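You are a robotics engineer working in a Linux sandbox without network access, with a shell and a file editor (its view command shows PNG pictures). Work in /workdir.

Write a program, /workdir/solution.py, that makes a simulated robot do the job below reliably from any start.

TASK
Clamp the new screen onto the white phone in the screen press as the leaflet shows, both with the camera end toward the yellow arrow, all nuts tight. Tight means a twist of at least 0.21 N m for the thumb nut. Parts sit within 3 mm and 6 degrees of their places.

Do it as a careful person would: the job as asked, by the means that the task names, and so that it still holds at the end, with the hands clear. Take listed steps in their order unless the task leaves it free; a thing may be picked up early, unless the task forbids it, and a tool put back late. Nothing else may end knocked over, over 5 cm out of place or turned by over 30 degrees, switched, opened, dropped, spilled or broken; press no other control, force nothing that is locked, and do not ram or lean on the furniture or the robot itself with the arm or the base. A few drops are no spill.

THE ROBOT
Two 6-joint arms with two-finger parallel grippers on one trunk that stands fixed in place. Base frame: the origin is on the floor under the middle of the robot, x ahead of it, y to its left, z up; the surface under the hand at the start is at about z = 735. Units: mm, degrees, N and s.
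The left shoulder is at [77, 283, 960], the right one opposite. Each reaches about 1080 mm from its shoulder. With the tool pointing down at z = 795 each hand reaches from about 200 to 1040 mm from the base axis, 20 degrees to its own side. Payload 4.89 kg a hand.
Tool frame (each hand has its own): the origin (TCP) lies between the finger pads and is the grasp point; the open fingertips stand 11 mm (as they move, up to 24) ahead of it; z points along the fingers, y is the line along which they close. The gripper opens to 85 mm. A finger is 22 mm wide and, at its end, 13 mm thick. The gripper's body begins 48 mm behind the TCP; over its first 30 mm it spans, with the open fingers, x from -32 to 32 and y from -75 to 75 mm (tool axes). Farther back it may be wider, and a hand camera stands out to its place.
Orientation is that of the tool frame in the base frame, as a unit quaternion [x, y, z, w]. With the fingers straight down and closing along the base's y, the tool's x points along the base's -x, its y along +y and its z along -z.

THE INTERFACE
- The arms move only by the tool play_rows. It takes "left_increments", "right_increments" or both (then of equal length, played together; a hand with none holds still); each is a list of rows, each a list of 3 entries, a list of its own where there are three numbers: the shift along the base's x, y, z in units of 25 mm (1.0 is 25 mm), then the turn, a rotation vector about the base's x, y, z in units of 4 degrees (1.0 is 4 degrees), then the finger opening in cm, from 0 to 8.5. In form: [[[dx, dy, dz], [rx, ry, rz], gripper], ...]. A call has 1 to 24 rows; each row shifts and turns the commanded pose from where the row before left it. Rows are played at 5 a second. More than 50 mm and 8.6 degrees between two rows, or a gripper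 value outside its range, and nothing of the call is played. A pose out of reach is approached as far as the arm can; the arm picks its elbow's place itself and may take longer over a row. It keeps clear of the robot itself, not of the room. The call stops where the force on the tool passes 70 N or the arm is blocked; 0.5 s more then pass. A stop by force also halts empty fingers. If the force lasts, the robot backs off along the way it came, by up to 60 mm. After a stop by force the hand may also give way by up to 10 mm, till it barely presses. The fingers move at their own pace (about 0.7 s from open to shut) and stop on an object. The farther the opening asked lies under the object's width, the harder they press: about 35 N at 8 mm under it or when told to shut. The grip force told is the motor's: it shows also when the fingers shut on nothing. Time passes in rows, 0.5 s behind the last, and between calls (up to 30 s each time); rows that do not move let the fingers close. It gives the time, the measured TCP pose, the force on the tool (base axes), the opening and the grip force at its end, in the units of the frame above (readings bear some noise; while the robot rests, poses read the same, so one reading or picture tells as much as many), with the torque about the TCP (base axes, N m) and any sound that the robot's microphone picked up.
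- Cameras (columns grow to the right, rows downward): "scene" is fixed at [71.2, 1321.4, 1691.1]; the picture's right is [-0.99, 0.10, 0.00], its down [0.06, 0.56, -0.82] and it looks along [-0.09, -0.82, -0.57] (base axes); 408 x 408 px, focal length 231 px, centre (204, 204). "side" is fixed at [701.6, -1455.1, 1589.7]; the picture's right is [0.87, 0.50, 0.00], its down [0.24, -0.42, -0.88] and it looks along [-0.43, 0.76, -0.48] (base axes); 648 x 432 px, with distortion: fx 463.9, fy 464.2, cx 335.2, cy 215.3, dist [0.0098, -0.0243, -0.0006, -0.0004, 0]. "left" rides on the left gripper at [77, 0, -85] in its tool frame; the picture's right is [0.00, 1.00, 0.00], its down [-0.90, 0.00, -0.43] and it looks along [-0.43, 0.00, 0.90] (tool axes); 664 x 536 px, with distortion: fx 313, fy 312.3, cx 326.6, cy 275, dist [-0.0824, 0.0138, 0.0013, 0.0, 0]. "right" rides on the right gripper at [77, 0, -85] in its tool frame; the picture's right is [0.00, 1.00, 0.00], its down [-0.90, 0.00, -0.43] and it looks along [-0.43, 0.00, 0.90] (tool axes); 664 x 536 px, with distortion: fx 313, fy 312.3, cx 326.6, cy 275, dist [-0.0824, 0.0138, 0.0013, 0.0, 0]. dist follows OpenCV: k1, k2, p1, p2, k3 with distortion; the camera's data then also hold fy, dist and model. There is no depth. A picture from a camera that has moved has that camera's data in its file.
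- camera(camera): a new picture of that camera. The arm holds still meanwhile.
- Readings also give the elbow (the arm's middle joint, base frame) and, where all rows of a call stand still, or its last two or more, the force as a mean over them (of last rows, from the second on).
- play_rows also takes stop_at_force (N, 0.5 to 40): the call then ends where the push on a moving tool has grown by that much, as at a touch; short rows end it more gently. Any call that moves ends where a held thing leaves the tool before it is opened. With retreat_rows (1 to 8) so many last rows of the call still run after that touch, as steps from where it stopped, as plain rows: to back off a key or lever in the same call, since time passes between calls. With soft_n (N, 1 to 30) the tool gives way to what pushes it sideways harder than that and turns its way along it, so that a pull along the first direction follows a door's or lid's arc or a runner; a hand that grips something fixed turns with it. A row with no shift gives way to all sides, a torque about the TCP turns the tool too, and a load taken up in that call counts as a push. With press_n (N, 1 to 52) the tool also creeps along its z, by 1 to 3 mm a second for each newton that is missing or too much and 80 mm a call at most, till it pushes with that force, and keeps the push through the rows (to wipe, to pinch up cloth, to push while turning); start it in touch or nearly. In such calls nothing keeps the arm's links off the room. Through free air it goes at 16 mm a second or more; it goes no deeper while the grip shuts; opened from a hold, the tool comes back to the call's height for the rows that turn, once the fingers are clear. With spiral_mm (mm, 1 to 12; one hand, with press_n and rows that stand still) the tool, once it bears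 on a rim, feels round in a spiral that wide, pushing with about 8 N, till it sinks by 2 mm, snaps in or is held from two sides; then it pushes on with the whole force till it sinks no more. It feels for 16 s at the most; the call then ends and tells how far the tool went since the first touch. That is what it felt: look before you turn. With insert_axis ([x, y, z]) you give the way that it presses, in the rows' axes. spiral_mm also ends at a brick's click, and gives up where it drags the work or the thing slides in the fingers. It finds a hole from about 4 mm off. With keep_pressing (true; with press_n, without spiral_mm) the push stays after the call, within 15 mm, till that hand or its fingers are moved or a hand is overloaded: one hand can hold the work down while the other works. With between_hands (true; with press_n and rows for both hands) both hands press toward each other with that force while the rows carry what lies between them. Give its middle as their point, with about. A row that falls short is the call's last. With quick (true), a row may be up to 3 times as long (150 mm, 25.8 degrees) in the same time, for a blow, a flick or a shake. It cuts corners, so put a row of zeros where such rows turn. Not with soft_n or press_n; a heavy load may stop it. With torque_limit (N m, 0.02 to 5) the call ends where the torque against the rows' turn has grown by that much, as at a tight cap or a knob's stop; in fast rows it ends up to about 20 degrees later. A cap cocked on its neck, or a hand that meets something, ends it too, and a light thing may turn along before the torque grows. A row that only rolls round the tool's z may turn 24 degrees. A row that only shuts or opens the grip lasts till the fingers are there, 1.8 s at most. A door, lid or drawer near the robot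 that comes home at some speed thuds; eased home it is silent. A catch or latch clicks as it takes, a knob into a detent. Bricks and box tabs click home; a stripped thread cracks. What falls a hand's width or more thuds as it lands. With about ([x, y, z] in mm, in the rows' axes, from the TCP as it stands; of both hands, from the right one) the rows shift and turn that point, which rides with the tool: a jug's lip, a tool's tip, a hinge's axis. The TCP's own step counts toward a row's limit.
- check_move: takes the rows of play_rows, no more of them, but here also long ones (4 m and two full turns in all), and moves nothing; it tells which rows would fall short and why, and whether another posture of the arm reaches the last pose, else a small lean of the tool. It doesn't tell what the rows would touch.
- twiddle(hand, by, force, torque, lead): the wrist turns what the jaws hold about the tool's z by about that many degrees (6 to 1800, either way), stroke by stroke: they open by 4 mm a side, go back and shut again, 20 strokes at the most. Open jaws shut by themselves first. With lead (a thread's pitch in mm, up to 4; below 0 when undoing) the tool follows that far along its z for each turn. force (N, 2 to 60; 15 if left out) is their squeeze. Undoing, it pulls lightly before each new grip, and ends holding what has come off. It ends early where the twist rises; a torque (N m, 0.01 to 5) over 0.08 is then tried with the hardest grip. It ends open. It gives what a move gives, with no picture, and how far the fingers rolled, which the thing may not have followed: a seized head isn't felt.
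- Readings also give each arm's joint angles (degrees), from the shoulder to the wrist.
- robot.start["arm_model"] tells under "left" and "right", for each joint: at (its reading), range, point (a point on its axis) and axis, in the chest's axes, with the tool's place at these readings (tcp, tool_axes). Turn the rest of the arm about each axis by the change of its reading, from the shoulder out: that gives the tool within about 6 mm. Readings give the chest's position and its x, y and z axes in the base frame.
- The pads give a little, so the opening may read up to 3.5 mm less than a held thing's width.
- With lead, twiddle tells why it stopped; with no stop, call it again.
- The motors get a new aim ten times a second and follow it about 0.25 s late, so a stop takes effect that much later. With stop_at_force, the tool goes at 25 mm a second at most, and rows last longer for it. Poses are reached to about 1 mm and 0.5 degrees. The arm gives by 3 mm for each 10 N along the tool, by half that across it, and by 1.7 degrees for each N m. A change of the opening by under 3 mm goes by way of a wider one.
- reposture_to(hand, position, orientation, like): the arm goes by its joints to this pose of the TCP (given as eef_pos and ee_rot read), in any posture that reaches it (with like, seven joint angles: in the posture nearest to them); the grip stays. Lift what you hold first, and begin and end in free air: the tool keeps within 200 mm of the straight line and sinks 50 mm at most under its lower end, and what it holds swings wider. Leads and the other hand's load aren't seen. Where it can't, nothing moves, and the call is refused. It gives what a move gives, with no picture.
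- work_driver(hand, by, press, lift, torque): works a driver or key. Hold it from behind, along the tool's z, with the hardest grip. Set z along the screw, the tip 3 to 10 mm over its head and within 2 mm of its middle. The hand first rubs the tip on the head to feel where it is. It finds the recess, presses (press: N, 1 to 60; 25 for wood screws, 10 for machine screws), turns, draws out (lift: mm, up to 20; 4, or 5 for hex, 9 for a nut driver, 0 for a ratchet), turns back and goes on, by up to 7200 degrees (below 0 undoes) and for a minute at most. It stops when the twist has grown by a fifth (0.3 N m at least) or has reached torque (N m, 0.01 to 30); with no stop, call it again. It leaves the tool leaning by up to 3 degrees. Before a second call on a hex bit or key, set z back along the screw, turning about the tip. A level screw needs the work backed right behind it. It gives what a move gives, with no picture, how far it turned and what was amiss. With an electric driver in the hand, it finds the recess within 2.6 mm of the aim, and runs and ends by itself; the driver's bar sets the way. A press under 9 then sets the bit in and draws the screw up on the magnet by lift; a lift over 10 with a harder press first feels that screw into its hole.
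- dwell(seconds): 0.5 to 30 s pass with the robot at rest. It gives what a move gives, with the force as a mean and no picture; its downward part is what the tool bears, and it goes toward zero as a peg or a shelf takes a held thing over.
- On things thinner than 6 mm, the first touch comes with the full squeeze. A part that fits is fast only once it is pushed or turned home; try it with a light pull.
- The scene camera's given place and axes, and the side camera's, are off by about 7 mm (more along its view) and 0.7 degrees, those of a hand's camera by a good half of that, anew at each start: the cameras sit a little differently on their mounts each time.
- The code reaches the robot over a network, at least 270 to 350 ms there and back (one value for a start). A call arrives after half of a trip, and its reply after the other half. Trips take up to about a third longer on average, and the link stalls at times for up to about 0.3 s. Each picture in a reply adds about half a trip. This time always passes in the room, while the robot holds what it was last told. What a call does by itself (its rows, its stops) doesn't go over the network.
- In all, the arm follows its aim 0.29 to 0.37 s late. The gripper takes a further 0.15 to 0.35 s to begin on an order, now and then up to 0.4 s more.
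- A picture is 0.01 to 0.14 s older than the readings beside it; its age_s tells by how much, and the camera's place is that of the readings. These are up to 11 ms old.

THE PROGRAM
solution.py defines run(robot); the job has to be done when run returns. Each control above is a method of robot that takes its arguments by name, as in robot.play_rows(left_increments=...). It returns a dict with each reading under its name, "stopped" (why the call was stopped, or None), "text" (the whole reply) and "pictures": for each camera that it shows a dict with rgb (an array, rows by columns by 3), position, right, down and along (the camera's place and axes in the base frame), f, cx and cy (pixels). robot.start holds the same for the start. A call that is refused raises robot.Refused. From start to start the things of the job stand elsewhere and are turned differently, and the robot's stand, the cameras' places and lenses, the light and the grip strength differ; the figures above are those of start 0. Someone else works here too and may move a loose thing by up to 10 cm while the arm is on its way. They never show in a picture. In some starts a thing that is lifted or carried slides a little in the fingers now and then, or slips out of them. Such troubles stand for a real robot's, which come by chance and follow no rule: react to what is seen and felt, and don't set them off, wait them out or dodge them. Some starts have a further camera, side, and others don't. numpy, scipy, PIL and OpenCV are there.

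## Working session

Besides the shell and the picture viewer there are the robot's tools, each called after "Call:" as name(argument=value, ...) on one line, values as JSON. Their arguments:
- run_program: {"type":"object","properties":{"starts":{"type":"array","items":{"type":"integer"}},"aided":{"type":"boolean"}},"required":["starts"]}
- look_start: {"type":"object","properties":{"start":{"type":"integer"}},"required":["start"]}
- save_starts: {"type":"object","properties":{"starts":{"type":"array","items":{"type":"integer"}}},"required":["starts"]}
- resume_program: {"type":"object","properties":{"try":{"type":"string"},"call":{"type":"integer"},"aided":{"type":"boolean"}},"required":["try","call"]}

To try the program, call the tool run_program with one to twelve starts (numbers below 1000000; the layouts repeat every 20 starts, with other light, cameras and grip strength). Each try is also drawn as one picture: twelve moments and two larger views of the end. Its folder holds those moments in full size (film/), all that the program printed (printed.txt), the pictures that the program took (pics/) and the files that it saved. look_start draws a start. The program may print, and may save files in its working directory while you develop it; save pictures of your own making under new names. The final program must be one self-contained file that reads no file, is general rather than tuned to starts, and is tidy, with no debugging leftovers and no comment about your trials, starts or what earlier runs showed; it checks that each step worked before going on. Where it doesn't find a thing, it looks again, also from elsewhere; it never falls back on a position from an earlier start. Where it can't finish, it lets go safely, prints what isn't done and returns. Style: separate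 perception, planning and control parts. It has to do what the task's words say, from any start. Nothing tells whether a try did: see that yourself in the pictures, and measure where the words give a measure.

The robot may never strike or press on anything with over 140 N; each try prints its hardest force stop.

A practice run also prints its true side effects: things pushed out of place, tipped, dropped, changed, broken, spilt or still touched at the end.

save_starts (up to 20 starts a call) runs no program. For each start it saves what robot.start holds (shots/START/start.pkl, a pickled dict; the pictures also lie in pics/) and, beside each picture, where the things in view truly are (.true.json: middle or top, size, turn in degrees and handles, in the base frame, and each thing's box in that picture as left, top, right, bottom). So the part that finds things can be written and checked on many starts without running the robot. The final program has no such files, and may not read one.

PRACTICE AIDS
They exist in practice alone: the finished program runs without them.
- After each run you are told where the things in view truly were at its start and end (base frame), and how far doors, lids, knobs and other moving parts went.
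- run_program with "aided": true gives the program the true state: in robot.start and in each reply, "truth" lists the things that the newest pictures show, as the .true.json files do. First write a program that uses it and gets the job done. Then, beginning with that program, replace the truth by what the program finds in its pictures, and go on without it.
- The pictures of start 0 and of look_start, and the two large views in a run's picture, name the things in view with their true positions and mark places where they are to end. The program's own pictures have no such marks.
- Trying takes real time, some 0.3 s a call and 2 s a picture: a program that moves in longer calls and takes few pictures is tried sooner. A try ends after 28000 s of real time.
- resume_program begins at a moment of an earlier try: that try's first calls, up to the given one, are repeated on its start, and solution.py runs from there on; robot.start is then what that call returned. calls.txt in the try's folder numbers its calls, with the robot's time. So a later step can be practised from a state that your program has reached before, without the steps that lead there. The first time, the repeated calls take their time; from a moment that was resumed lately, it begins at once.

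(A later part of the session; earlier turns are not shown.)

View /workdir/runs/035_start188/film.png

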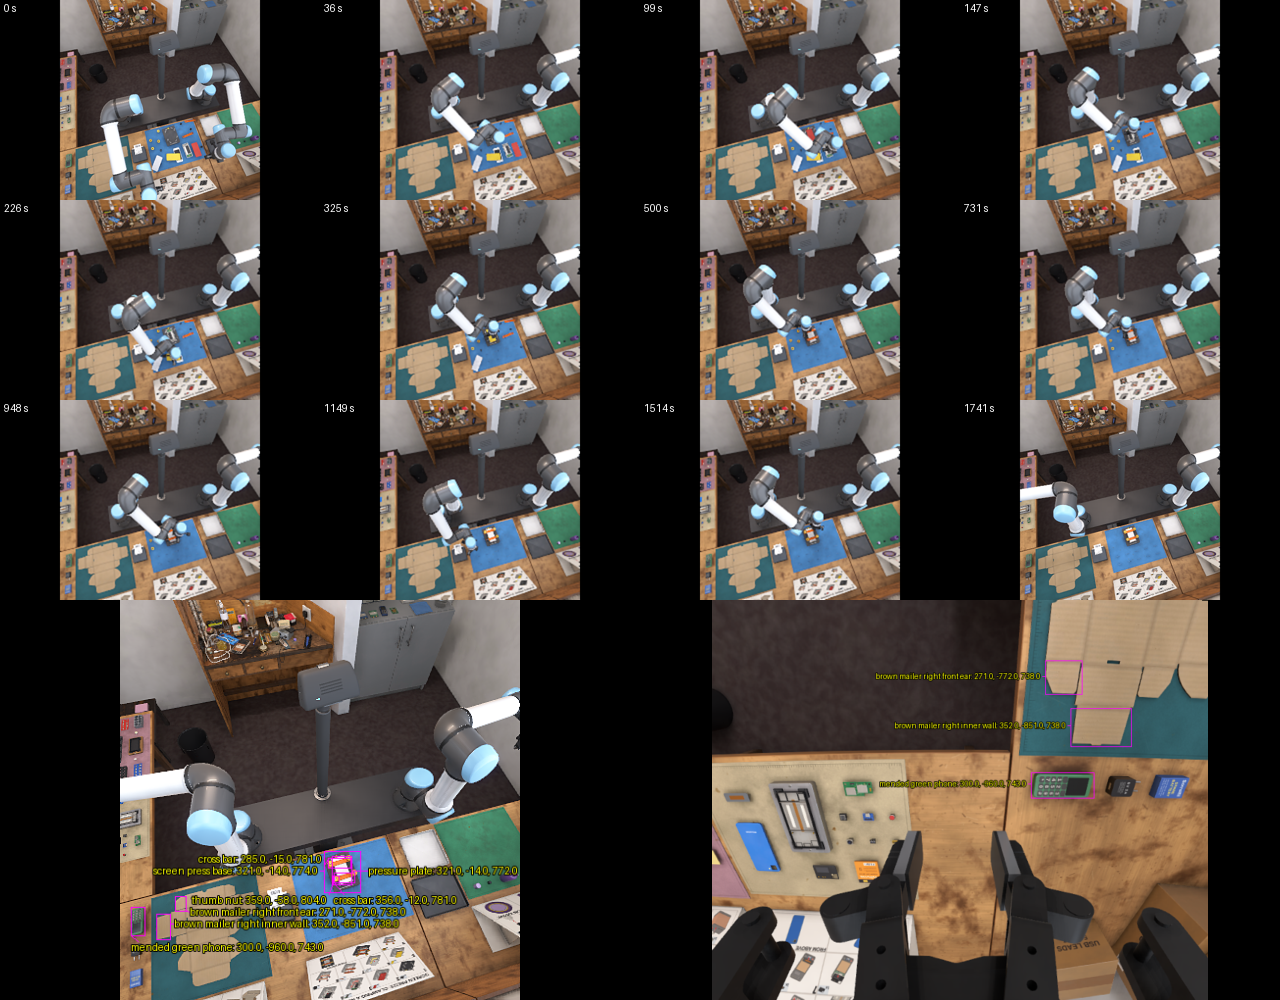

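```bash
cd /workdir; cat > dev/endsheet.py <<'EOF'
import sys,glob,cv2,numpy as np
run=sys.argv[1];tiles=[]
for d in sorted(glob.glob(f'/workdir/runs/{run}_start*'),key=lambda d:int(d.split('start')[-1])):
    f=sorted(glob.glob(d+'/pics/*.png'),key=lambda f:int(f.split('/')[-1].split('_')[0]))[-1]
    im=cv2.imread(f)[20:420,100:560];im=cv2.resize(im,(400,348));cv2.putText(im,d.split('start')[-1],(5,22),0,.7,(255,255,255),2);tiles.append(im)
while len(tiles)%4: tiles.append(np.zeros_like(tiles[0]))
cv2.imwrite('/tmp/a.png',np.vstack([np.hstack(tiles[i:i+4]) for i in range(0,len(tiles),4)]))
EOF
python dev/endsheet.py 035; grep -hE "twiddle [0-9]+ 0.3|GAVE" runs/032_start18[01]/log.txt | cut -c1-330 | tail -16
```

```text
  [twiddle 1152 0.3 T[-0.03, -0.03, 0.01]] #497 t=1393.2 (455.5,-64.0,822.4) y167.9 t1.2 F[-0.2 -0.8 -0.7] w=41.1 g=0.2 the twist at the wrist rose to the torque asked for ['fingers rolled: 731.0', 'strokes: 7']
  GAVE 2.54
  [twiddle 1152 0.3 T[0.01, -0.01, 0.03]] #509 t=1463.2 (383.6,-156.6,822.8) y139.3 t0.3 F[-0.3 -0.5  0.4] w=38.8 g=0.1 the twist at the wrist rose to the torque asked for ['fingers rolled: 640.0', 'strokes: 6']
  GAVE 2.09
  [twiddle 1152 0.3 T[-0.02, 0.02, 0.01]] #520 t=1535.3 (455.1,-156.1,822.5) y110.6 t0.3 F[-0.7 -0.4 -0.6] w=39.0 g=0.1 the twist at the wrist rose to the torque asked for ['fingers rolled: 686.0', 'strokes: 6']
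  GAVE 2.38
  [twiddle 1152 0.3 T[0.03, -0.03, -0.02]] #532 t=1617.6 (382.9,-64.1,822.4) y-177.8 t0.9 F[-0.4 -0.5  0. ] w=38.6 g=0.1 the twist at the wrist rose to the torque asked for ['fingers rolled: 721.0', 'strokes: 7']
  GAVE 2.39
  [twiddle 1152 0.3 T[0.03, 0.01, -0.03]] #545 t=1648.7 (454.8,-64.1,822.2) y-147.0 t0.0 F[-0.3 -0.2 -1. ] w=40.1 g=0.0 the twist at the wrist rose to the torque asked for ['fingers rolled: 1.0', 'strokes: 2']
  GAVE 0.00
  [twiddle 1152 0.3 T[0.02, -0.02, -0.01]] #560 t=1683.6 (383.6,-155.7,822.6) y-131.4 t0.3 F[-0.2 -0.8 -0.2] w=39.2 g=0.1 the twist at the wrist rose to the torque asked for ['fingers rolled: 8.0', 'strokes: 2']
  GAVE -0.18
  [twiddle 1152 0.3 T[0.03, 0.0, 0.02]] #573 t=1714.3 (455.3,-155.8,823.2) y-159.3 t0.3 F[0.2 0.3 0.1] w=39.9 g=0.0 the twist at the wrist rose to the torque asked for ['fingers rolled: 1.0', 'strokes: 2']
  GAVE -0.43
  [twiddle 1152 0.3 T[0.01, -0.02, -0.01]] #587 t=1749.6 (382.7,-64.4,821.6) y-151.9 t0.3 F[-0.3  0.1 -0.7] w=40.7 g=0.0 the twist at the wrist rose to the torque asked for ['fingers rolled: 50.0', 'strokes: 2']
  GAVE 0.17
```

View /tmp/a.png

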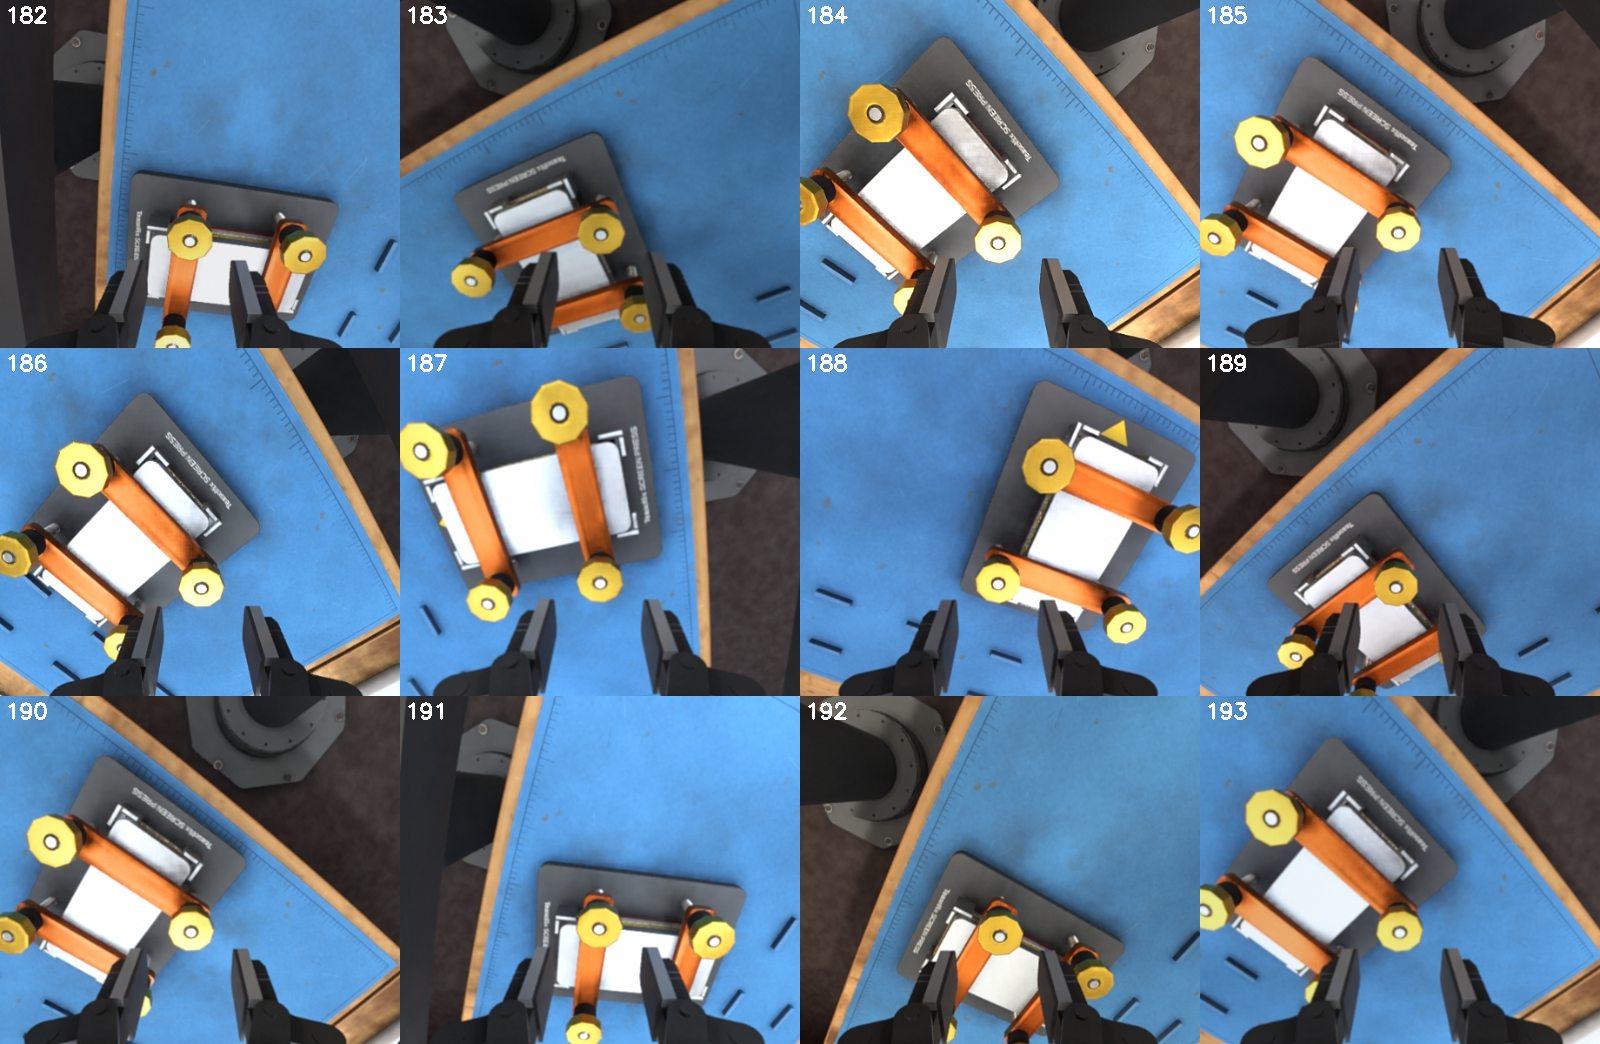

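Call:
run_program(starts=[194,195,196,197,198,199,200,201,202,203,204,205], aided=false)

```text
start 194: the program ran to its end; ended at 1594 s after 514 calls; force stops 0; side effects: none; picture: runs/036_start194/film.png
truly, at the start (base frame, mm): screen press base middle [332.0, -9.0, 774.0], turned -87.0 degrees; red rubber bed middle [402.0, 180.0, 744.0], turned -136.0 degrees; white phone body middle [531.0, 36.0, 749.0], turned 174.0 degrees; new screen middle [505.0, 0.0, 745.0], turned -90.0 degrees; yellow rubber pad middle [505.0, -82.0, 747.0], turned -90.0 degrees; pressure plate middle [569.0, -251.0, 745.0], turned 5.0 degrees; cross bar middle [382.0, 234.0, 741.0], turned 92.0 degrees; cross bar middle [275.0, 119.0, 741.0], turned -73.0 degrees; rubber buffer middle [253.0, 173.0, 743.0], turned 180.0 degrees; rubber buffer middle [276.0, 209.0, 743.0], turned -103.0 degrees; rubber buffer middle [590.0, 190.0, 743.0], turned 63.0 degrees; rubber buffer middle [320.0, -135.0, 743.0], turned 162.0 degrees; thumb nut middle [500.0, -222.0, 744.0], turned 45.0 degrees; thumb nut middle [348.0, -185.0, 744.0], turned 63.0 degrees; thumb nut middle [489.0, -163.0, 744.0], turned -5.0 degrees; thumb nut middle [407.0, -122.0, 744.0], turned -109.0 degrees
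truly, at the end (base frame, mm): screen press base middle [332.0, -9.0, 774.0], turned -87.0 degrees; red rubber bed middle [332.0, -9.0, 753.0], turned -87.0 degrees; white phone body middle [332.0, -9.0, 757.0], turned -87.0 degrees; new screen middle [332.0, -9.0, 761.0], turned -87.0 degrees; yellow rubber pad middle [332.0, -9.0, 765.0], turned -87.0 degrees; pressure plate middle [331.0, -9.0, 772.0], turned 93.0 degrees; cross bar middle [297.0, -11.0, 781.0], turned 3.0 degrees; cross bar middle [368.0, -7.0, 781.0], turned -177.0 degrees; rubber buffer middle [299.0, -57.0, 792.0], turned 150.0 degrees; rubber buffer middle [369.0, -53.0, 791.0], turned -116.0 degrees; rubber buffer middle [294.0, 34.0, 791.0], turned 35.0 degrees; rubber buffer middle [365.0, 39.0, 791.0], turned 164.0 degrees; thumb nut middle [370.0, -53.0, 804.0], turned -26.0 degrees; thumb nut middle [298.0, -57.0, 805.0], turned 57.0 degrees; thumb nut middle [293.0, 35.0, 804.0], turned 127.0 degrees; thumb nut middle [365.0, 39.0, 804.0], turned 135.0 degrees
The screen is clamped onto the phone and all four nuts are tight.

start 195: the program ran to its end; ended at 1603 s after 534 calls; force stops 0; side effects: none; picture: runs/036_start195/film.png
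truly, at the start (base frame, mm): screen press base middle [327.0, 0.0, 774.0], turned -90.0 degrees; red rubber bed middle [495.0, 185.0, 747.0], turned -88.0 degrees; white phone body middle [547.0, 55.0, 748.0], turned 79.0 degrees; new screen middle [505.0, 0.0, 745.0], turned -90.0 degrees; yellow rubber pad middle [535.0, -67.0, 745.0], turned -96.0 degrees; pressure plate middle [524.0, -163.0, 749.0], turned -81.0 degrees; cross bar middle [323.0, 109.0, 741.0], turned -78.0 degrees; cross bar middle [349.0, 175.0, 741.0], turned -79.0 degrees; rubber buffer middle [451.0, 104.0, 743.0], turned -141.0 degrees; rubber buffer middle [260.0, 177.0, 743.0], turned -104.0 degrees; rubber buffer middle [593.0, 124.0, 743.0], turned -179.0 degrees; thumb nut middle [320.0, -110.0, 744.0], turned 50.0 degrees; thumb nut middle [330.0, -208.0, 744.0], turned 38.0 degrees; thumb nut middle [409.0, -207.0, 744.0], turned -7.0 degrees; thumb nut middle [394.0, -145.0, 744.0], turned 95.0 degrees; address label middle [373.0, -335.0, 810.0], turned -90.0 degrees
truly, at the end (base frame, mm): screen press base middle [327.0, 0.0, 774.0], turned -90.0 degrees; red rubber bed middle [326.0, 0.0, 753.0], turned -90.0 degrees; white phone body middle [326.0, 0.0, 757.0], turned -90.0 degrees; new screen middle [326.0, 0.0, 761.0], turned -90.0 degrees; yellow rubber pad middle [326.0, 0.0, 765.0], turned -90.0 degrees; pressure plate middle [326.0, 0.0, 772.0], turned -90.0 degrees; cross bar middle [362.0, -1.0, 781.0], turned 1.0 degrees; cross bar middle [291.0, 1.0, 781.0], turned 0.0 degrees; rubber buffer middle [290.0, -46.0, 792.0], turned -83.0 degrees; rubber buffer middle [362.0, 45.0, 791.0], turned -74.0 degrees; rubber buffer middle [290.0, 46.0, 791.0], turned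 -117.0 degrees; thumb nut middle [363.0, 46.0, 804.0], turned -90.0 degrees; thumb nut middle [362.0, -46.0, 804.0], turned -79.0 degrees; thumb nut middle [291.0, 46.0, 804.0], turned -164.0 degrees; thumb nut middle [290.0, -46.0, 805.0], turned 119.0 degrees; brown mailer right front ear middle [271.0, -772.0, 738.0], turned to -0.0 degrees (shut 90.0, open 0.0)
truly, parts that move: brown mailer right front ear turns from 90 (shut) to 0 (open) degrees: -0 at the start, -0 to -0 on the way, -0 at the end
The screen is clamped onto the phone and all four nuts are tight.

start 196: the program ran to its end; ended at 1624 s after 529 calls; force stops 0; side effects: none; picture: runs/036_start196/film.png
truly, at the start (base frame, mm): screen press base middle [370.0, -37.0, 774.0], turned -86.0 degrees; red rubber bed middle [543.0, 122.0, 747.0], turned -91.0 degrees; white phone body middle [568.0, -26.0, 748.0], turned 59.0 degrees; new screen middle [549.0, -57.0, 745.0], turned -95.0 degrees; yellow rubber pad middle [555.0, -140.0, 747.0], turned -90.0 degrees; pressure plate middle [570.0, -249.0, 749.0], turned -71.0 degrees; cross bar middle [414.0, 197.0, 741.0], turned -52.0 degrees; cross bar middle [308.0, 177.0, 741.0], turned 22.0 degrees; rubber buffer middle [507.0, 64.0, 743.0], turned 130.0 degrees; rubber buffer middle [321.0, 92.0, 743.0], turned -140.0 degrees; rubber buffer middle [427.0, 110.0, 743.0], turned -35.0 degrees; rubber buffer middle [600.0, 184.0, 743.0], turned 72.0 degrees; thumb nut middle [345.0, -152.0, 744.0], turned -106.0 degrees; thumb nut middle [392.0, -206.0, 744.0], turned 154.0 degrees; thumb nut middle [284.0, -180.0, 744.0], turned -88.0 degrees; thumb nut middle [339.0, -226.0, 744.0], turned -4.0 degrees
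truly, at the end (base frame, mm): screen press base middle [370.0, -37.0, 774.0], turned -85.0 degrees; red rubber bed middle [370.0, -36.0, 753.0], turned -85.0 degrees; white phone body middle [370.0, -36.0, 757.0], turned -85.0 degrees; new screen middle [370.0, -36.0, 761.0], turned -85.0 degrees; yellow rubber pad middle [369.0, -36.0, 765.0], turned -85.0 degrees; pressure plate middle [369.0, -37.0, 772.0], turned -85.0 degrees; cross bar middle [405.0, -33.0, 781.0], turned 5.0 degrees; cross bar middle [333.0, -39.0, 781.0], turned 5.0 degrees; rubber buffer middle [330.0, 6.0, 791.0], turned -139.0 degrees; rubber buffer middle [401.0, 12.0, 791.0], turned -136.0 degrees; rubber buffer middle [338.0, -85.0, 792.0], turned -33.0 degrees; rubber buffer middle [409.0, -80.0, 791.0], turned 46.0 degrees; thumb nut middle [402.0, 12.0, 804.0], turned 93.0 degrees; thumb nut middle [337.0, -85.0, 805.0], turned 1.0 degrees; thumb nut middle [330.0, 6.0, 804.0], turned 141.0 degrees; thumb nut middle [409.0, -79.0, 804.0], turned -102.0 degrees
Setback with the buffer: the fingers did not close on the buffer
The screen is clamped onto the phone and all four nuts are tight.

start 197: the program ran to its end; ended at 1564 s after 485 calls; force stops 0; side effects: none; picture: runs/036_start197/film.png
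truly, at the start (base frame, mm): screen press base middle [321.0, 3.0, 774.0], turned -87.0 degrees; red rubber bed middle [505.0, 180.0, 747.0], turned -90.0 degrees; white phone body middle [499.0, 100.0, 747.0], turned -88.0 degrees; new screen middle [505.0, 0.0, 745.0], turned -90.0 degrees; yellow rubber pad middle [481.0, -62.0, 748.0], turned 149.0 degrees; pressure plate middle [498.0, -190.0, 749.0], turned -82.0 degrees; cross bar middle [317.0, 238.0, 741.0], turned -62.0 degrees; cross bar middle [325.0, 163.0, 741.0], turned -90.0 degrees; rubber buffer middle [315.0, 118.0, 743.0], turned 1.0 degrees; rubber buffer middle [233.0, -186.0, 743.0], turned 42.0 degrees; rubber buffer middle [497.0, 254.0, 742.0], turned 151.0 degrees; thumb nut middle [270.0, -108.0, 744.0], turned 1.0 degrees; thumb nut middle [340.0, -160.0, 744.0], turned 8.0 degrees; thumb nut middle [393.0, -166.0, 744.0], turned -158.0 degrees; thumb nut middle [232.0, -257.0, 743.0], turned 106.0 degrees; leaflet middle [747.0, -68.0, 868.0], turned -95.0 degrees
truly, at the end (base frame, mm): screen press base middle [321.0, 4.0, 774.0], turned -87.0 degrees; red rubber bed middle [321.0, 4.0, 753.0], turned -87.0 degrees; white phone body middle [321.0, 4.0, 757.0], turned -87.0 degrees; new screen middle [321.0, 4.0, 761.0], turned -87.0 degrees; yellow rubber pad middle [321.0, 3.0, 765.0], turned -87.0 degrees; pressure plate middle [320.0, 4.0, 772.0], turned -87.0 degrees; cross bar middle [285.0, 1.0, 781.0], turned -177.0 degrees; cross bar middle [356.0, 6.0, 781.0], turned -177.0 degrees; rubber buffer middle [287.0, -45.0, 791.0], turned -11.0 degrees; rubber buffer middle [359.0, -40.0, 791.0], turned -19.0 degrees; rubber buffer middle [282.0, 47.0, 791.0], turned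 5.0 degrees; thumb nut middle [354.0, 52.0, 804.0], turned 87.0 degrees; thumb nut middle [287.0, -44.0, 804.0], turned -2.0 degrees; thumb nut middle [359.0, -40.0, 804.0], turned 109.0 degrees; thumb nut middle [282.0, 47.0, 804.0], turned -147.0 degrees; brown mailer right front ear middle [271.0, -772.0, 738.0], turned to -0.0 degrees (shut 90.0, open 0.0)
truly, parts that move: brown mailer right front ear turns from 90 (shut) to 0 (open) degrees: -0 at the start, -0 to -0 on the way, -0 at the end
The screen is clamped onto the phone and all four nuts are tight.

start 198: the program ran to its end; ended at 1645 s after 516 calls; force stops 0; side effects: none; picture: runs/036_start198/film.png
truly, at the start (base frame, mm): screen press base middle [325.0, 58.0, 774.0], turned 92.0 degrees; red rubber bed middle [493.0, 270.0, 745.0], turned -91.0 degrees; white phone body middle [560.0, 166.0, 745.0], turned -78.0 degrees; new screen middle [523.0, 99.0, 742.0], turned -88.0 degrees; yellow rubber pad middle [582.0, -128.0, 739.0], turned -15.0 degrees; pressure plate middle [354.0, -105.0, 742.0], turned -105.0 degrees; cross bar middle [394.0, 261.0, 741.0], turned -92.0 degrees; cross bar middle [331.0, 212.0, 741.0], turned -90.0 degrees; rubber buffer middle [276.0, 165.0, 743.0], turned -60.0 degrees; rubber buffer middle [538.0, -12.0, 743.0], turned -171.0 degrees; rubber buffer middle [590.0, 274.0, 743.0], turned -171.0 degrees; rubber buffer middle [440.0, 197.0, 743.0], turned -66.0 degrees; thumb nut middle [250.0, -62.0, 744.0], turned -132.0 degrees; thumb nut middle [344.0, -182.0, 744.0], turned 101.0 degrees; thumb nut middle [224.0, -202.0, 744.0], turned 134.0 degrees; thumb nut middle [471.0, -178.0, 744.0], turned -164.0 degrees
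truly, at the end (base frame, mm): screen press base middle [325.0, 58.0, 774.0], turned 92.0 degrees; red rubber bed middle [325.0, 58.0, 753.0], turned -88.0 degrees; white phone body middle [325.0, 58.0, 757.0], turned 93.0 degrees; new screen middle [324.0, 58.0, 761.0], turned 93.0 degrees; yellow rubber pad middle [325.0, 58.0, 765.0], turned 92.0 degrees; pressure plate middle [325.0, 58.0, 772.0], turned -88.0 degrees; cross bar middle [360.0, 59.0, 781.0], turned -178.0 degrees; cross bar middle [289.0, 56.0, 781.0], turned -178.0 degrees; rubber buffer middle [291.0, 10.0, 791.0], turned -75.0 degrees; rubber buffer middle [287.0, 102.0, 791.0], turned -157.0 degrees; rubber buffer middle [362.0, 14.0, 791.0], turned 175.0 degrees; rubber buffer middle [358.0, 106.0, 792.0], turned -79.0 degrees; thumb nut middle [359.0, 105.0, 805.0], turned -158.0 degrees; thumb nut middle [290.0, 11.0, 804.0], turned -72.0 degrees; thumb nut middle [362.0, 13.0, 804.0], turned -138.0 degrees; thumb nut middle [287.0, 102.0, 804.0], turned 139.0 degrees
The screen is clamped onto the phone and all four nuts are tight.

start 199: the program ran to its end; ended at 2284 s after 810 calls; force stops 0; side effects: none; picture: runs/036_start199/film.png
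truly, at the start (base frame, mm): screen press base middle [627.0, 0.0, 774.0], turned -90.0 degrees; red rubber bed middle [781.0, 150.0, 745.0], turned -102.0 degrees; white phone body middle [757.0, 8.0, 749.0], turned 179.0 degrees; new screen middle [805.0, 11.0, 745.0], turned -90.0 degrees; yellow rubber pad middle [830.0, -59.0, 748.0], turned 1.0 degrees; pressure plate middle [798.0, -177.0, 749.0], turned -90.0 degrees; cross bar middle [634.0, 227.0, 741.0], turned -69.0 degrees; cross bar middle [625.0, 163.0, 741.0], turned -90.0 degrees; rubber buffer middle [557.0, 121.0, 743.0], turned -151.0 degrees; rubber buffer middle [602.0, 99.0, 743.0], turned -93.0 degrees; rubber buffer middle [503.0, -67.0, 742.0], turned -70.0 degrees; rubber buffer middle [509.0, 149.0, 743.0], turned -60.0 degrees; thumb nut middle [581.0, -172.0, 744.0], turned -36.0 degrees; thumb nut middle [679.0, -180.0, 744.0], turned 90.0 degrees; thumb nut middle [644.0, -135.0, 744.0], turned -88.0 degrees; thumb nut middle [534.0, -233.0, 744.0], turned -71.0 degrees
truly, at the end (base frame, mm): screen press base middle [627.0, 0.0, 774.0], turned -90.0 degrees; red rubber bed middle [627.0, 0.0, 753.0], turned -90.0 degrees; white phone body middle [627.0, 0.0, 758.0], turned -90.0 degrees; new screen middle [627.0, 0.0, 762.0], turned -90.0 degrees; yellow rubber pad middle [627.0, 0.0, 765.0], turned 90.0 degrees; pressure plate middle [627.0, 0.0, 772.0], turned -90.0 degrees; cross bar middle [592.0, -1.0, 782.0], turned 0.0 degrees; cross bar middle [663.0, 1.0, 781.0], turned 0.0 degrees; rubber buffer middle [591.0, -46.0, 792.0], turned -154.0 degrees; rubber buffer middle [662.0, 47.0, 791.0], turned -73.0 degrees; rubber buffer middle [663.0, -45.0, 791.0], turned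 -36.0 degrees; rubber buffer middle [590.0, 46.0, 792.0], turned -136.0 degrees; thumb nut middle [663.0, -46.0, 804.0], turned -98.0 degrees; thumb nut middle [591.0, -46.0, 805.0], turned -55.0 degrees; thumb nut middle [663.0, 46.0, 804.0], turned 101.0 degrees; thumb nut middle [591.0, 46.0, 805.0], turned -29.0 degrees
Setback with the red bed: the fingers did not get down beside the red bed
Setback with the yellow pad: the press is not where it was
Setback with the yellow pad: the press is not where it was
The screen is clamped onto the phone and all four nuts are tight.

start 200: the program ran to its end; ended at 1588 s after 480 calls; force stops 0; side effects: none; picture: runs/036_start200/film.png
truly, at the start (base frame, mm): screen press base middle [433.0, 14.0, 774.0], turned -82.0 degrees; red rubber bed middle [598.0, 201.0, 746.0], turned 90.0 degrees; white phone body middle [599.0, 58.0, 748.0], turned 2.0 degrees; new screen middle [605.0, 0.0, 745.0], turned -90.0 degrees; yellow rubber pad middle [618.0, -63.0, 747.0], turned -104.0 degrees; pressure plate middle [623.0, -183.0, 749.0], turned 106.0 degrees; cross bar middle [435.0, 211.0, 741.0], turned -99.0 degrees; cross bar middle [443.0, 143.0, 741.0], turned -102.0 degrees; rubber buffer middle [310.0, -113.0, 743.0], turned 109.0 degrees; rubber buffer middle [657.0, 125.0, 743.0], turned -123.0 degrees; rubber buffer middle [522.0, -102.0, 743.0], turned -63.0 degrees; rubber buffer middle [448.0, -183.0, 743.0], turned -50.0 degrees; thumb nut middle [326.0, 138.0, 744.0], turned -88.0 degrees; thumb nut middle [371.0, -108.0, 744.0], turned -73.0 degrees; thumb nut middle [427.0, -128.0, 744.0], turned -59.0 degrees; thumb nut middle [352.0, -172.0, 744.0], turned -12.0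 degrees
truly, at the end (base frame, mm): screen press base middle [432.0, 15.0, 774.0], turned -82.0 degrees; red rubber bed middle [432.0, 14.0, 753.0], turned 98.0 degrees; white phone body middle [432.0, 14.0, 757.0], turned -82.0 degrees; new screen middle [432.0, 15.0, 761.0], turned -82.0 degrees; yellow rubber pad middle [432.0, 15.0, 765.0], turned -81.0 degrees; pressure plate middle [432.0, 15.0, 772.0], turned 99.0 degrees; cross bar middle [395.0, 10.0, 781.0], turned -171.0 degrees; cross bar middle [467.0, 19.0, 781.0], turned -172.0 degrees; rubber buffer middle [389.0, 55.0, 791.0], turned 61.0 degrees; rubber buffer middle [403.0, -36.0, 792.0], turned -173.0 degrees; rubber buffer middle [460.0, 65.0, 791.0], turned -61.0 degrees; rubber buffer middle [474.0, -26.0, 791.0], turned -43.0 degrees; thumb nut middle [390.0, 55.0, 804.0], turned 32.0 degrees; thumb nut middle [461.0, 65.0, 804.0], turned 167.0 degrees; thumb nut middle [403.0, -36.0, 805.0], turned -85.0 degrees; thumb nut middle [474.0, -26.0, 804.0], turned -154.0 degrees
Setback with the thumb nut: the fingers did not close on the thumb nut
The screen is clamped onto the phone and all four nuts are tight.

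start 201: the program ran to its end; ended at 1657 s after 515 calls; force stops 0; side effects: none; picture: runs/036_start201/film.png
truly, at the start (base frame, mm): screen press base middle [420.0, -110.0, 774.0], turned -90.0 degrees; red rubber bed middle [647.0, 117.0, 743.0], turned 76.0 degrees; white phone body middle [637.0, -3.0, 747.0], turned -94.0 degrees; new screen middle [605.0, -100.0, 745.0], turned -92.0 degrees; yellow rubber pad middle [596.0, -138.0, 747.0], turned -83.0 degrees; pressure plate middle [581.0, -256.0, 748.0], turned -90.0 degrees; cross bar middle [435.0, 118.0, 741.0], turned -89.0 degrees; cross bar middle [435.0, 56.0, 741.0], turned -93.0 degrees; rubber buffer middle [469.0, -241.0, 743.0], turned -39.0 degrees; rubber buffer middle [350.0, 119.0, 743.0], turned -108.0 degrees; rubber buffer middle [522.0, 23.0, 743.0], turned 38.0 degrees; thumb nut middle [624.0, -324.0, 744.0], turned -69.0 degrees; thumb nut middle [402.0, -267.0, 744.0], turned 18.0 degrees; thumb nut middle [418.0, -354.0, 743.0], turned 52.0 degrees; thumb nut middle [352.0, -294.0, 744.0], turned -100.0 degrees; address label middle [473.0, -435.0, 810.0], turned -90.0 degrees
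truly, at the end (base frame, mm): screen press base middle [419.0, -110.0, 774.0], turned -90.0 degrees; red rubber bed middle [419.0, -110.0, 753.0], turned 90.0 degrees; white phone body middle [419.0, -110.0, 757.0], turned -90.0 degrees; new screen middle [419.0, -110.0, 761.0], turned -90.0 degrees; yellow rubber pad middle [419.0, -110.0, 765.0], turned -90.0 degrees; pressure plate middle [419.0, -110.0, 772.0], turned -90.0 degrees; cross bar middle [383.0, -110.0, 781.0], turned 1.0 degrees; cross bar middle [455.0, -110.0, 781.0], turned 0.0 degrees; rubber buffer middle [454.0, -64.0, 791.0], turned -25.0 degrees; rubber buffer middle [455.0, -156.0, 791.0], turned -92.0 degrees; rubber buffer middle [383.0, -156.0, 792.0], turned 37.0 degrees; thumb nut middle [455.0, -156.0, 804.0], turned -147.0 degrees; thumb nut middle [455.0, -64.0, 804.0], turned -117.0 degrees; thumb nut middle [383.0, -64.0, 804.0], turned -89.0 degrees; thumb nut middle [383.0, -156.0, 805.0], turned 103.0 degrees; brown mailer right front ear middle [371.0, -872.0, 738.0], turned to -0.0 degrees (shut 90.0, open 0.0)
truly, parts that move: brown mailer right front ear turns from 90 (shut) to 0 (open) degrees: -0 at the start, -0 to -0 on the way, -0 at the end
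The screen is clamped onto the phone and all four nuts are tight.

start 202: the program ran to its end; ended at 1789 s after 567 calls; force stops 0; side effects: none; picture: runs/036_start202/film.png
truly, at the start (base frame, mm): screen press base middle [316.0, -23.0, 774.0], turned -88.0 degrees; red rubber bed middle [458.0, 182.0, 747.0], turned 89.0 degrees; white phone body middle [583.0, 167.0, 740.0], turned -2.0 degrees; new screen middle [506.0, 12.0, 745.0], turned -93.0 degrees; yellow rubber pad middle [469.0, -71.0, 747.0], turned 158.0 degrees; pressure plate middle [466.0, -205.0, 748.0], turned -88.0 degrees; cross bar middle [415.0, 225.0, 741.0], turned 177.0 degrees; cross bar middle [294.0, 194.0, 741.0], turned 81.0 degrees; rubber buffer middle [359.0, 129.0, 743.0], turned -150.0 degrees; thumb nut middle [283.0, -150.0, 744.0], turned -135.0 degrees; thumb nut middle [558.0, -72.0, 744.0], turned -131.0 degrees; thumb nut middle [225.0, -143.0, 744.0], turned -32.0 degrees; thumb nut middle [285.0, -204.0, 744.0], turned -138.0 degrees; leaflet middle [748.0, 1.0, 868.0], turned -85.0 degrees; black tray middle [535.0, 396.0, 746.0], turned -90.0 degrees; address label middle [373.0, -335.0, 810.0], turned -90.0 degrees
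truly, at the end (base frame, mm): screen press base middle [316.0, -23.0, 774.0], turned -88.0 degrees; red rubber bed middle [316.0, -23.0, 753.0], turned 92.0 degrees; white phone body middle [316.0, -23.0, 757.0], turned -88.0 degrees; new screen middle [317.0, -23.0, 761.0], turned -88.0 degrees; yellow rubber pad middle [316.0, -23.0, 765.0], turned -88.0 degrees; pressure plate middle [317.0, -23.0, 772.0], turned -88.0 degrees; cross bar middle [280.0, -24.0, 781.0], turned -177.0 degrees; cross bar middle [352.0, -22.0, 781.0], turned 2.0 degrees; rubber buffer middle [279.0, 21.0, 791.0], turned -120.0 degrees; rubber buffer middle [351.0, 24.0, 791.0], turned -138.0 degrees; rubber buffer middle [354.0, -68.0, 791.0], turned -159.0 degrees; thumb nut middle [351.0, 24.0, 804.0], turned 86.0 degrees; thumb nut middle [354.0, -68.0, 804.0], turned 54.0 degrees; thumb nut middle [279.0, 22.0, 804.0], turned 98.0 degrees; thumb nut middle [282.0, -70.0, 805.0], turned -125.0 degrees; brown mailer right front ear middle [271.0, -772.0, 738.0], turned to -0.0 degrees (shut 90.0, open 0.0)
truly, parts that move: brown mailer right front ear turns from 90 (shut) to 0 (open) degrees: -0 at the start, -0 to -0 on the way, -0 at the end; brown mailer left inner wall turns from 90 (shut) to 0 (open) degrees: -0 at the start, -0 to -0 on the way, -0 at the end
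Setback with the pressure plate: the hand met something on its way down to the pressure plate
The screen is clamped onto the phone and all four nuts are tight.

start 203: the program ran to its end; ended at 1760 s after 577 calls; force stops 0; side effects: none; picture: runs/036_start203/film.png
truly, at the start (base frame, mm): screen press base middle [382.0, 18.0, 774.0], turned -93.0 degrees; red rubber bed middle [469.0, 204.0, 744.0], turned 155.0 degrees; white phone body middle [607.0, 87.0, 745.0], turned 90.0 degrees; new screen middle [555.0, 0.0, 745.0], turned -90.0 degrees; yellow rubber pad middle [589.0, -78.0, 746.0], turned -78.0 degrees; pressure plate middle [617.0, -241.0, 745.0], turned 4.0 degrees; cross bar middle [323.0, 243.0, 741.0], turned 45.0 degrees; cross bar middle [375.0, 163.0, 741.0], turned -90.0 degrees; rubber buffer middle [367.0, 125.0, 743.0], turned -111.0 degrees; rubber buffer middle [515.0, -154.0, 743.0], turned 54.0 degrees; rubber buffer middle [509.0, 56.0, 743.0], turned -74.0 degrees; thumb nut middle [367.0, -165.0, 744.0], turned 30.0 degrees; thumb nut middle [427.0, -237.0, 744.0], turned 45.0 degrees; thumb nut middle [388.0, -92.0, 744.0], turned 83.0 degrees; thumb nut middle [310.0, -204.0, 744.0], turned -124.0 degrees; address label middle [423.0, -335.0, 810.0], turned -90.0 degrees
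truly, at the end (base frame, mm): screen press base middle [382.0, 18.0, 774.0], turned -93.0 degrees; red rubber bed middle [382.0, 18.0, 753.0], turned 87.0 degrees; white phone body middle [382.0, 18.0, 757.0], turned -93.0 degrees; new screen middle [382.0, 18.0, 761.0], turned -93.0 degrees; yellow rubber pad middle [382.0, 18.0, 765.0], turned -93.0 degrees; pressure plate middle [382.0, 18.0, 772.0], turned -93.0 degrees; cross bar middle [418.0, 15.0, 781.0], turned -3.0 degrees; cross bar middle [347.0, 20.0, 781.0], turned -4.0 degrees; rubber buffer middle [415.0, -30.0, 791.0], turned -106.0 degrees; thumb nut middle [344.0, -26.0, 805.0], turned 41.0 degrees; thumb nut middle [349.0, 66.0, 804.0], turned -166.0 degrees; thumb nut middle [420.0, 62.0, 804.0], turned -69.0 degrees; thumb nut middle [415.0, -30.0, 804.0], turned 41.0 degrees; brown mailer right front ear middle [321.0, -772.0, 738.0], turned to -0.0 degrees (shut 90.0, open 0.0); mended green phone middle [350.0, -960.0, 743.0], turned -90.0 degrees; brown mailer right inner wall middle [402.0, -851.0, 738.0], turned to -0.0 degrees (shut 90.0, open 0.0)
truly, parts that move: brown mailer right front ear turns from 90 (shut) to 0 (open) degrees: -0 at the start, -0 to -0 on the way, -0 at the end; brown mailer right inner wall turns from 90 (shut) to 0 (open) degrees: -0 at the start, -0 to -0 on the way, -0 at the end
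Setback with the phone: the phone slipped out of the fingers
Setback with the buffer: the fingers did not close on the buffer
The screen is clamped onto the phone and all four nuts are tight.

start 204: the program ran to its end; ended at 1654 s after 499 calls; force stops 0; side effects: none; picture: runs/036_start204/film.png
truly, at the start (base frame, mm): screen press base middle [395.0, -38.0, 774.0], turned -97.0 degrees; red rubber bed middle [555.0, 130.0, 747.0], turned -90.0 degrees; white phone body middle [586.0, 34.0, 747.0], turned -63.0 degrees; new screen middle [349.0, 125.0, 746.0], turned 93.0 degrees; yellow rubber pad middle [603.0, -251.0, 744.0], turned -33.0 degrees; pressure plate middle [400.0, -259.0, 742.0], turned 99.0 degrees; cross bar middle [374.0, 161.0, 741.0], turned -85.0 degrees; cross bar middle [375.0, 113.0, 741.0], turned -90.0 degrees; rubber buffer middle [562.0, 188.0, 743.0], turned 136.0 degrees; rubber buffer middle [432.0, -174.0, 743.0], turned -69.0 degrees; rubber buffer middle [306.0, -254.0, 743.0], turned 77.0 degrees; rubber buffer middle [333.0, 64.0, 743.0], turned 12.0 degrees; thumb nut middle [535.0, -94.0, 744.0], turned -98.0 degrees; thumb nut middle [511.0, -284.0, 744.0], turned 98.0 degrees; thumb nut middle [365.0, -181.0, 744.0], turned 21.0 degrees; thumb nut middle [259.0, -48.0, 743.0], turned 148.0 degrees
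truly, at the end (base frame, mm): screen press base middle [394.0, -38.0, 774.0], turned -98.0 degrees; red rubber bed middle [394.0, -39.0, 753.0], turned -98.0 degrees; white phone body middle [394.0, -38.0, 757.0], turned -98.0 degrees; new screen middle [395.0, -38.0, 761.0], turned -98.0 degrees; yellow rubber pad middle [394.0, -38.0, 765.0], turned -98.0 degrees; pressure plate middle [394.0, -38.0, 772.0], turned 82.0 degrees; cross bar middle [430.0, -43.0, 781.0], turned -8.0 degrees; cross bar middle [359.0, -34.0, 781.0], turned -7.0 degrees; rubber buffer middle [365.0, 12.0, 791.0], turned 117.0 degrees; rubber buffer middle [353.0, -80.0, 792.0], turned -59.0 degrees; rubber buffer middle [423.0, -88.0, 791.0], turned 100.0 degrees; rubber buffer middle [436.0, 3.0, 791.0], turned 3.0 degrees; thumb nut middle [353.0, -79.0, 805.0], turned -96.0 degrees; thumb nut middle [424.0, -89.0, 804.0], turned -41.0 degrees; thumb nut middle [436.0, 3.0, 804.0], turned -106.0 degrees; thumb nut middle [365.0, 12.0, 804.0], turned 3.0 degrees
Setback with the buffer: the fingers did not close on the buffer
The screen is clamped onto the phone and all four nuts are tight.

start 205: the program ran to its end; ended at 1688 s after 548 calls; force stops 0; side effects: none; picture: runs/036_start205/film.png
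truly, at the start (base frame, mm): screen press base middle [377.0, -50.0, 774.0], turned -90.0 degrees; red rubber bed middle [555.0, 130.0, 747.0], turned -90.0 degrees; white phone body middle [554.0, 44.0, 747.0], turned -98.0 degrees; new screen middle [555.0, -50.0, 745.0], turned -90.0 degrees; yellow rubber pad middle [601.0, -73.0, 748.0], turned -87.0 degrees; pressure plate middle [638.0, -252.0, 742.0], turned -164.0 degrees; cross bar middle [348.0, 200.0, 741.0], turned 140.0 degrees; cross bar middle [407.0, 83.0, 741.0], turned 79.0 degrees; rubber buffer middle [272.0, 171.0, 743.0], turned -41.0 degrees; rubber buffer middle [353.0, -183.0, 743.0], turned -3.0 degrees; rubber buffer middle [304.0, 75.0, 743.0], turned 31.0 degrees; rubber buffer middle [439.0, 197.0, 743.0], turned -142.0 degrees; thumb nut middle [434.0, -198.0, 744.0], turned -112.0 degrees; thumb nut middle [307.0, -219.0, 744.0], turned 173.0 degrees; thumb nut middle [370.0, -240.0, 744.0], turned 155.0 degrees; thumb nut middle [508.0, -116.0, 744.0], turned 87.0 degrees
truly, at the end (base frame, mm): screen press base middle [377.0, -50.0, 774.0], turned -90.0 degrees; red rubber bed middle [376.0, -50.0, 753.0], turned -90.0 degrees; white phone body middle [377.0, -50.0, 757.0], turned -90.0 degrees; new screen middle [376.0, -50.0, 761.0], turned -90.0 degrees; yellow rubber pad middle [376.0, -50.0, 765.0], turned -90.0 degrees; pressure plate middle [377.0, -50.0, 772.0], turned 90.0 degrees; cross bar middle [340.0, -50.0, 781.0], turned -180.0 degrees; cross bar middle [412.0, -50.0, 781.0], turned -180.0 degrees; rubber buffer middle [340.0, -4.0, 791.0], turned 21.0 degrees; rubber buffer middle [413.0, -4.0, 791.0], turned -4.0 degrees; rubber buffer middle [340.0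, -96.0, 792.0], turned 47.0 degrees; rubber buffer middle [413.0, -96.0, 791.0], turned -156.0 degrees; thumb nut middle [413.0, -4.0, 804.0], turned 132.0 degrees; thumb nut middle [413.0, -96.0, 804.0], turned 105.0 degrees; thumb nut middle [341.0, -96.0, 805.0], turned 161.0 degrees; thumb nut middle [341.0, -4.0, 804.0], turned 13.0 degrees
The screen is clamped onto the phone and all four nuts are tight.
```

```bash
cd /workdir; python dev/endsheet.py 036; grep -n twiddle runs/036_start199/calls.txt | tr '\n' ';'; echo; grep -B1 twiddle runs/036_start199/calls.txt | awk '{if($4=="twiddle")printf "%.0f ",$2-p; p=$2}'; echo; grep -B1 twiddle runs/036_start200/calls.txt | awk '{if($4=="twiddle")printf "%.0f ",$2-p; p=$2}'; echo; ls runs/036_start199/pics/*.png | xargs -n1 basename | tr '\n' ' '; grep -l "press (62[0-9]" runs/*/log.txt | tail -8
```

```text
623:623 1322.4 s twiddle;624:624 1363.0 s twiddle;645:645 1467.2 s twiddle;646:646 1508.0 s twiddle;674:674 1621.8 s twiddle;675:675 1663.4 s twiddle;698:698 1770.0 s twiddle;699:699 1810.9 s twiddle;710:710 1895.1 s twiddle;722:722 1979.6 s twiddle;736:736 2056.2 s twiddle;748:748 2129.5 s twiddle;763:763 2165.2 s twiddle;774:774 2194.8 s twiddle;791:791 2232.8 s twiddle;805:805 2269.0 s twiddle;
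67 41 67 41 67 42 68 41 67 68 57 54 14 14 14 16 
68 41 66 42 66 42 66 42 67 54 67 69 13 14 15 14 
000_left.png 000_right.png 000_scene.png 000_side.png 005_left.png 009_left.png 013_left.png 016_left.png 020_left.png 024_left.png 028_left.png 034_left.png 048_left.png 052_left.png 055_left.png 059_left.png 063_left.png 066_left.png 070_left.png 075_left.png 092_left.png 097_left.png 112_left.png 114_left.png 126_left.png 130_left.png 146_left.png 151_left.png 162_left.png 164_left.png 172_left.png 179_left.png 182_left.png 185_left.png 188_left.png 192_left.png 195_left.png 198_left.png 201_left.png 208_right.png 211_right.png 215_right.png 218_right.png 221_right.png 224_right.png 228_right.png 232_right.png 253_right.png 257_right.png 269_right.png 271_right.png 280_right.png 284_right.png 292_left.png 295_left.png 298_left.png 301_left.png 304_left.png 307_left.png 311_left.png 316_left.png 332_left.png 334_left.png 345_left.png 357_left.png 360_left.png 363_left.png 367_left.png 370_left.png 373_left.png 376_left.png 381_left.png 392_left.png 394_left.png 403_left.png 415_left.png 418_left.png 421_left.png 424_left.png 427_left.png 430_left.png 434_left.png 439_left.png 450_left.png 453_left.png 459_left.png 465_right.png 468_right.png 471_right.png 475_right.png 478_right.png 481_right.png 484_right.png 488_right.png 502_right.png 504_right.png 509_right.png 513_right.png 523_right.png 533_right.png 537_right.png 549_right.png 558_right.png 562_right.png 573_right.png 583_right.png 587_right.png 599_right.png 604_right.png 608_right.png 618_right.png 629_right.png 633_right.png 645_right.png 655_right.png 660_right.png 671_right.png 681_right.png 685_right.png 695_right.png 705_right.png 709_right.png 724_right.png 736_right.png 740_right.png 752_right.png 761_right.png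 765_right.png 773_right.png 777_right.png 785_right.png 789_right.png 800_right.png 804_right.png 813_right.png 817_right.png 828_right.png 832_right.png 839_right.png 843_right.png 856_right.png 860_right.png 871_right.png runs/016_start119/log.txt
runs/017_start19/log.txt
runs/018_start139/log.txt
runs/021_start139/log.txt
runs/023_start159/log.txt
runs/029_start179/log.txt
```

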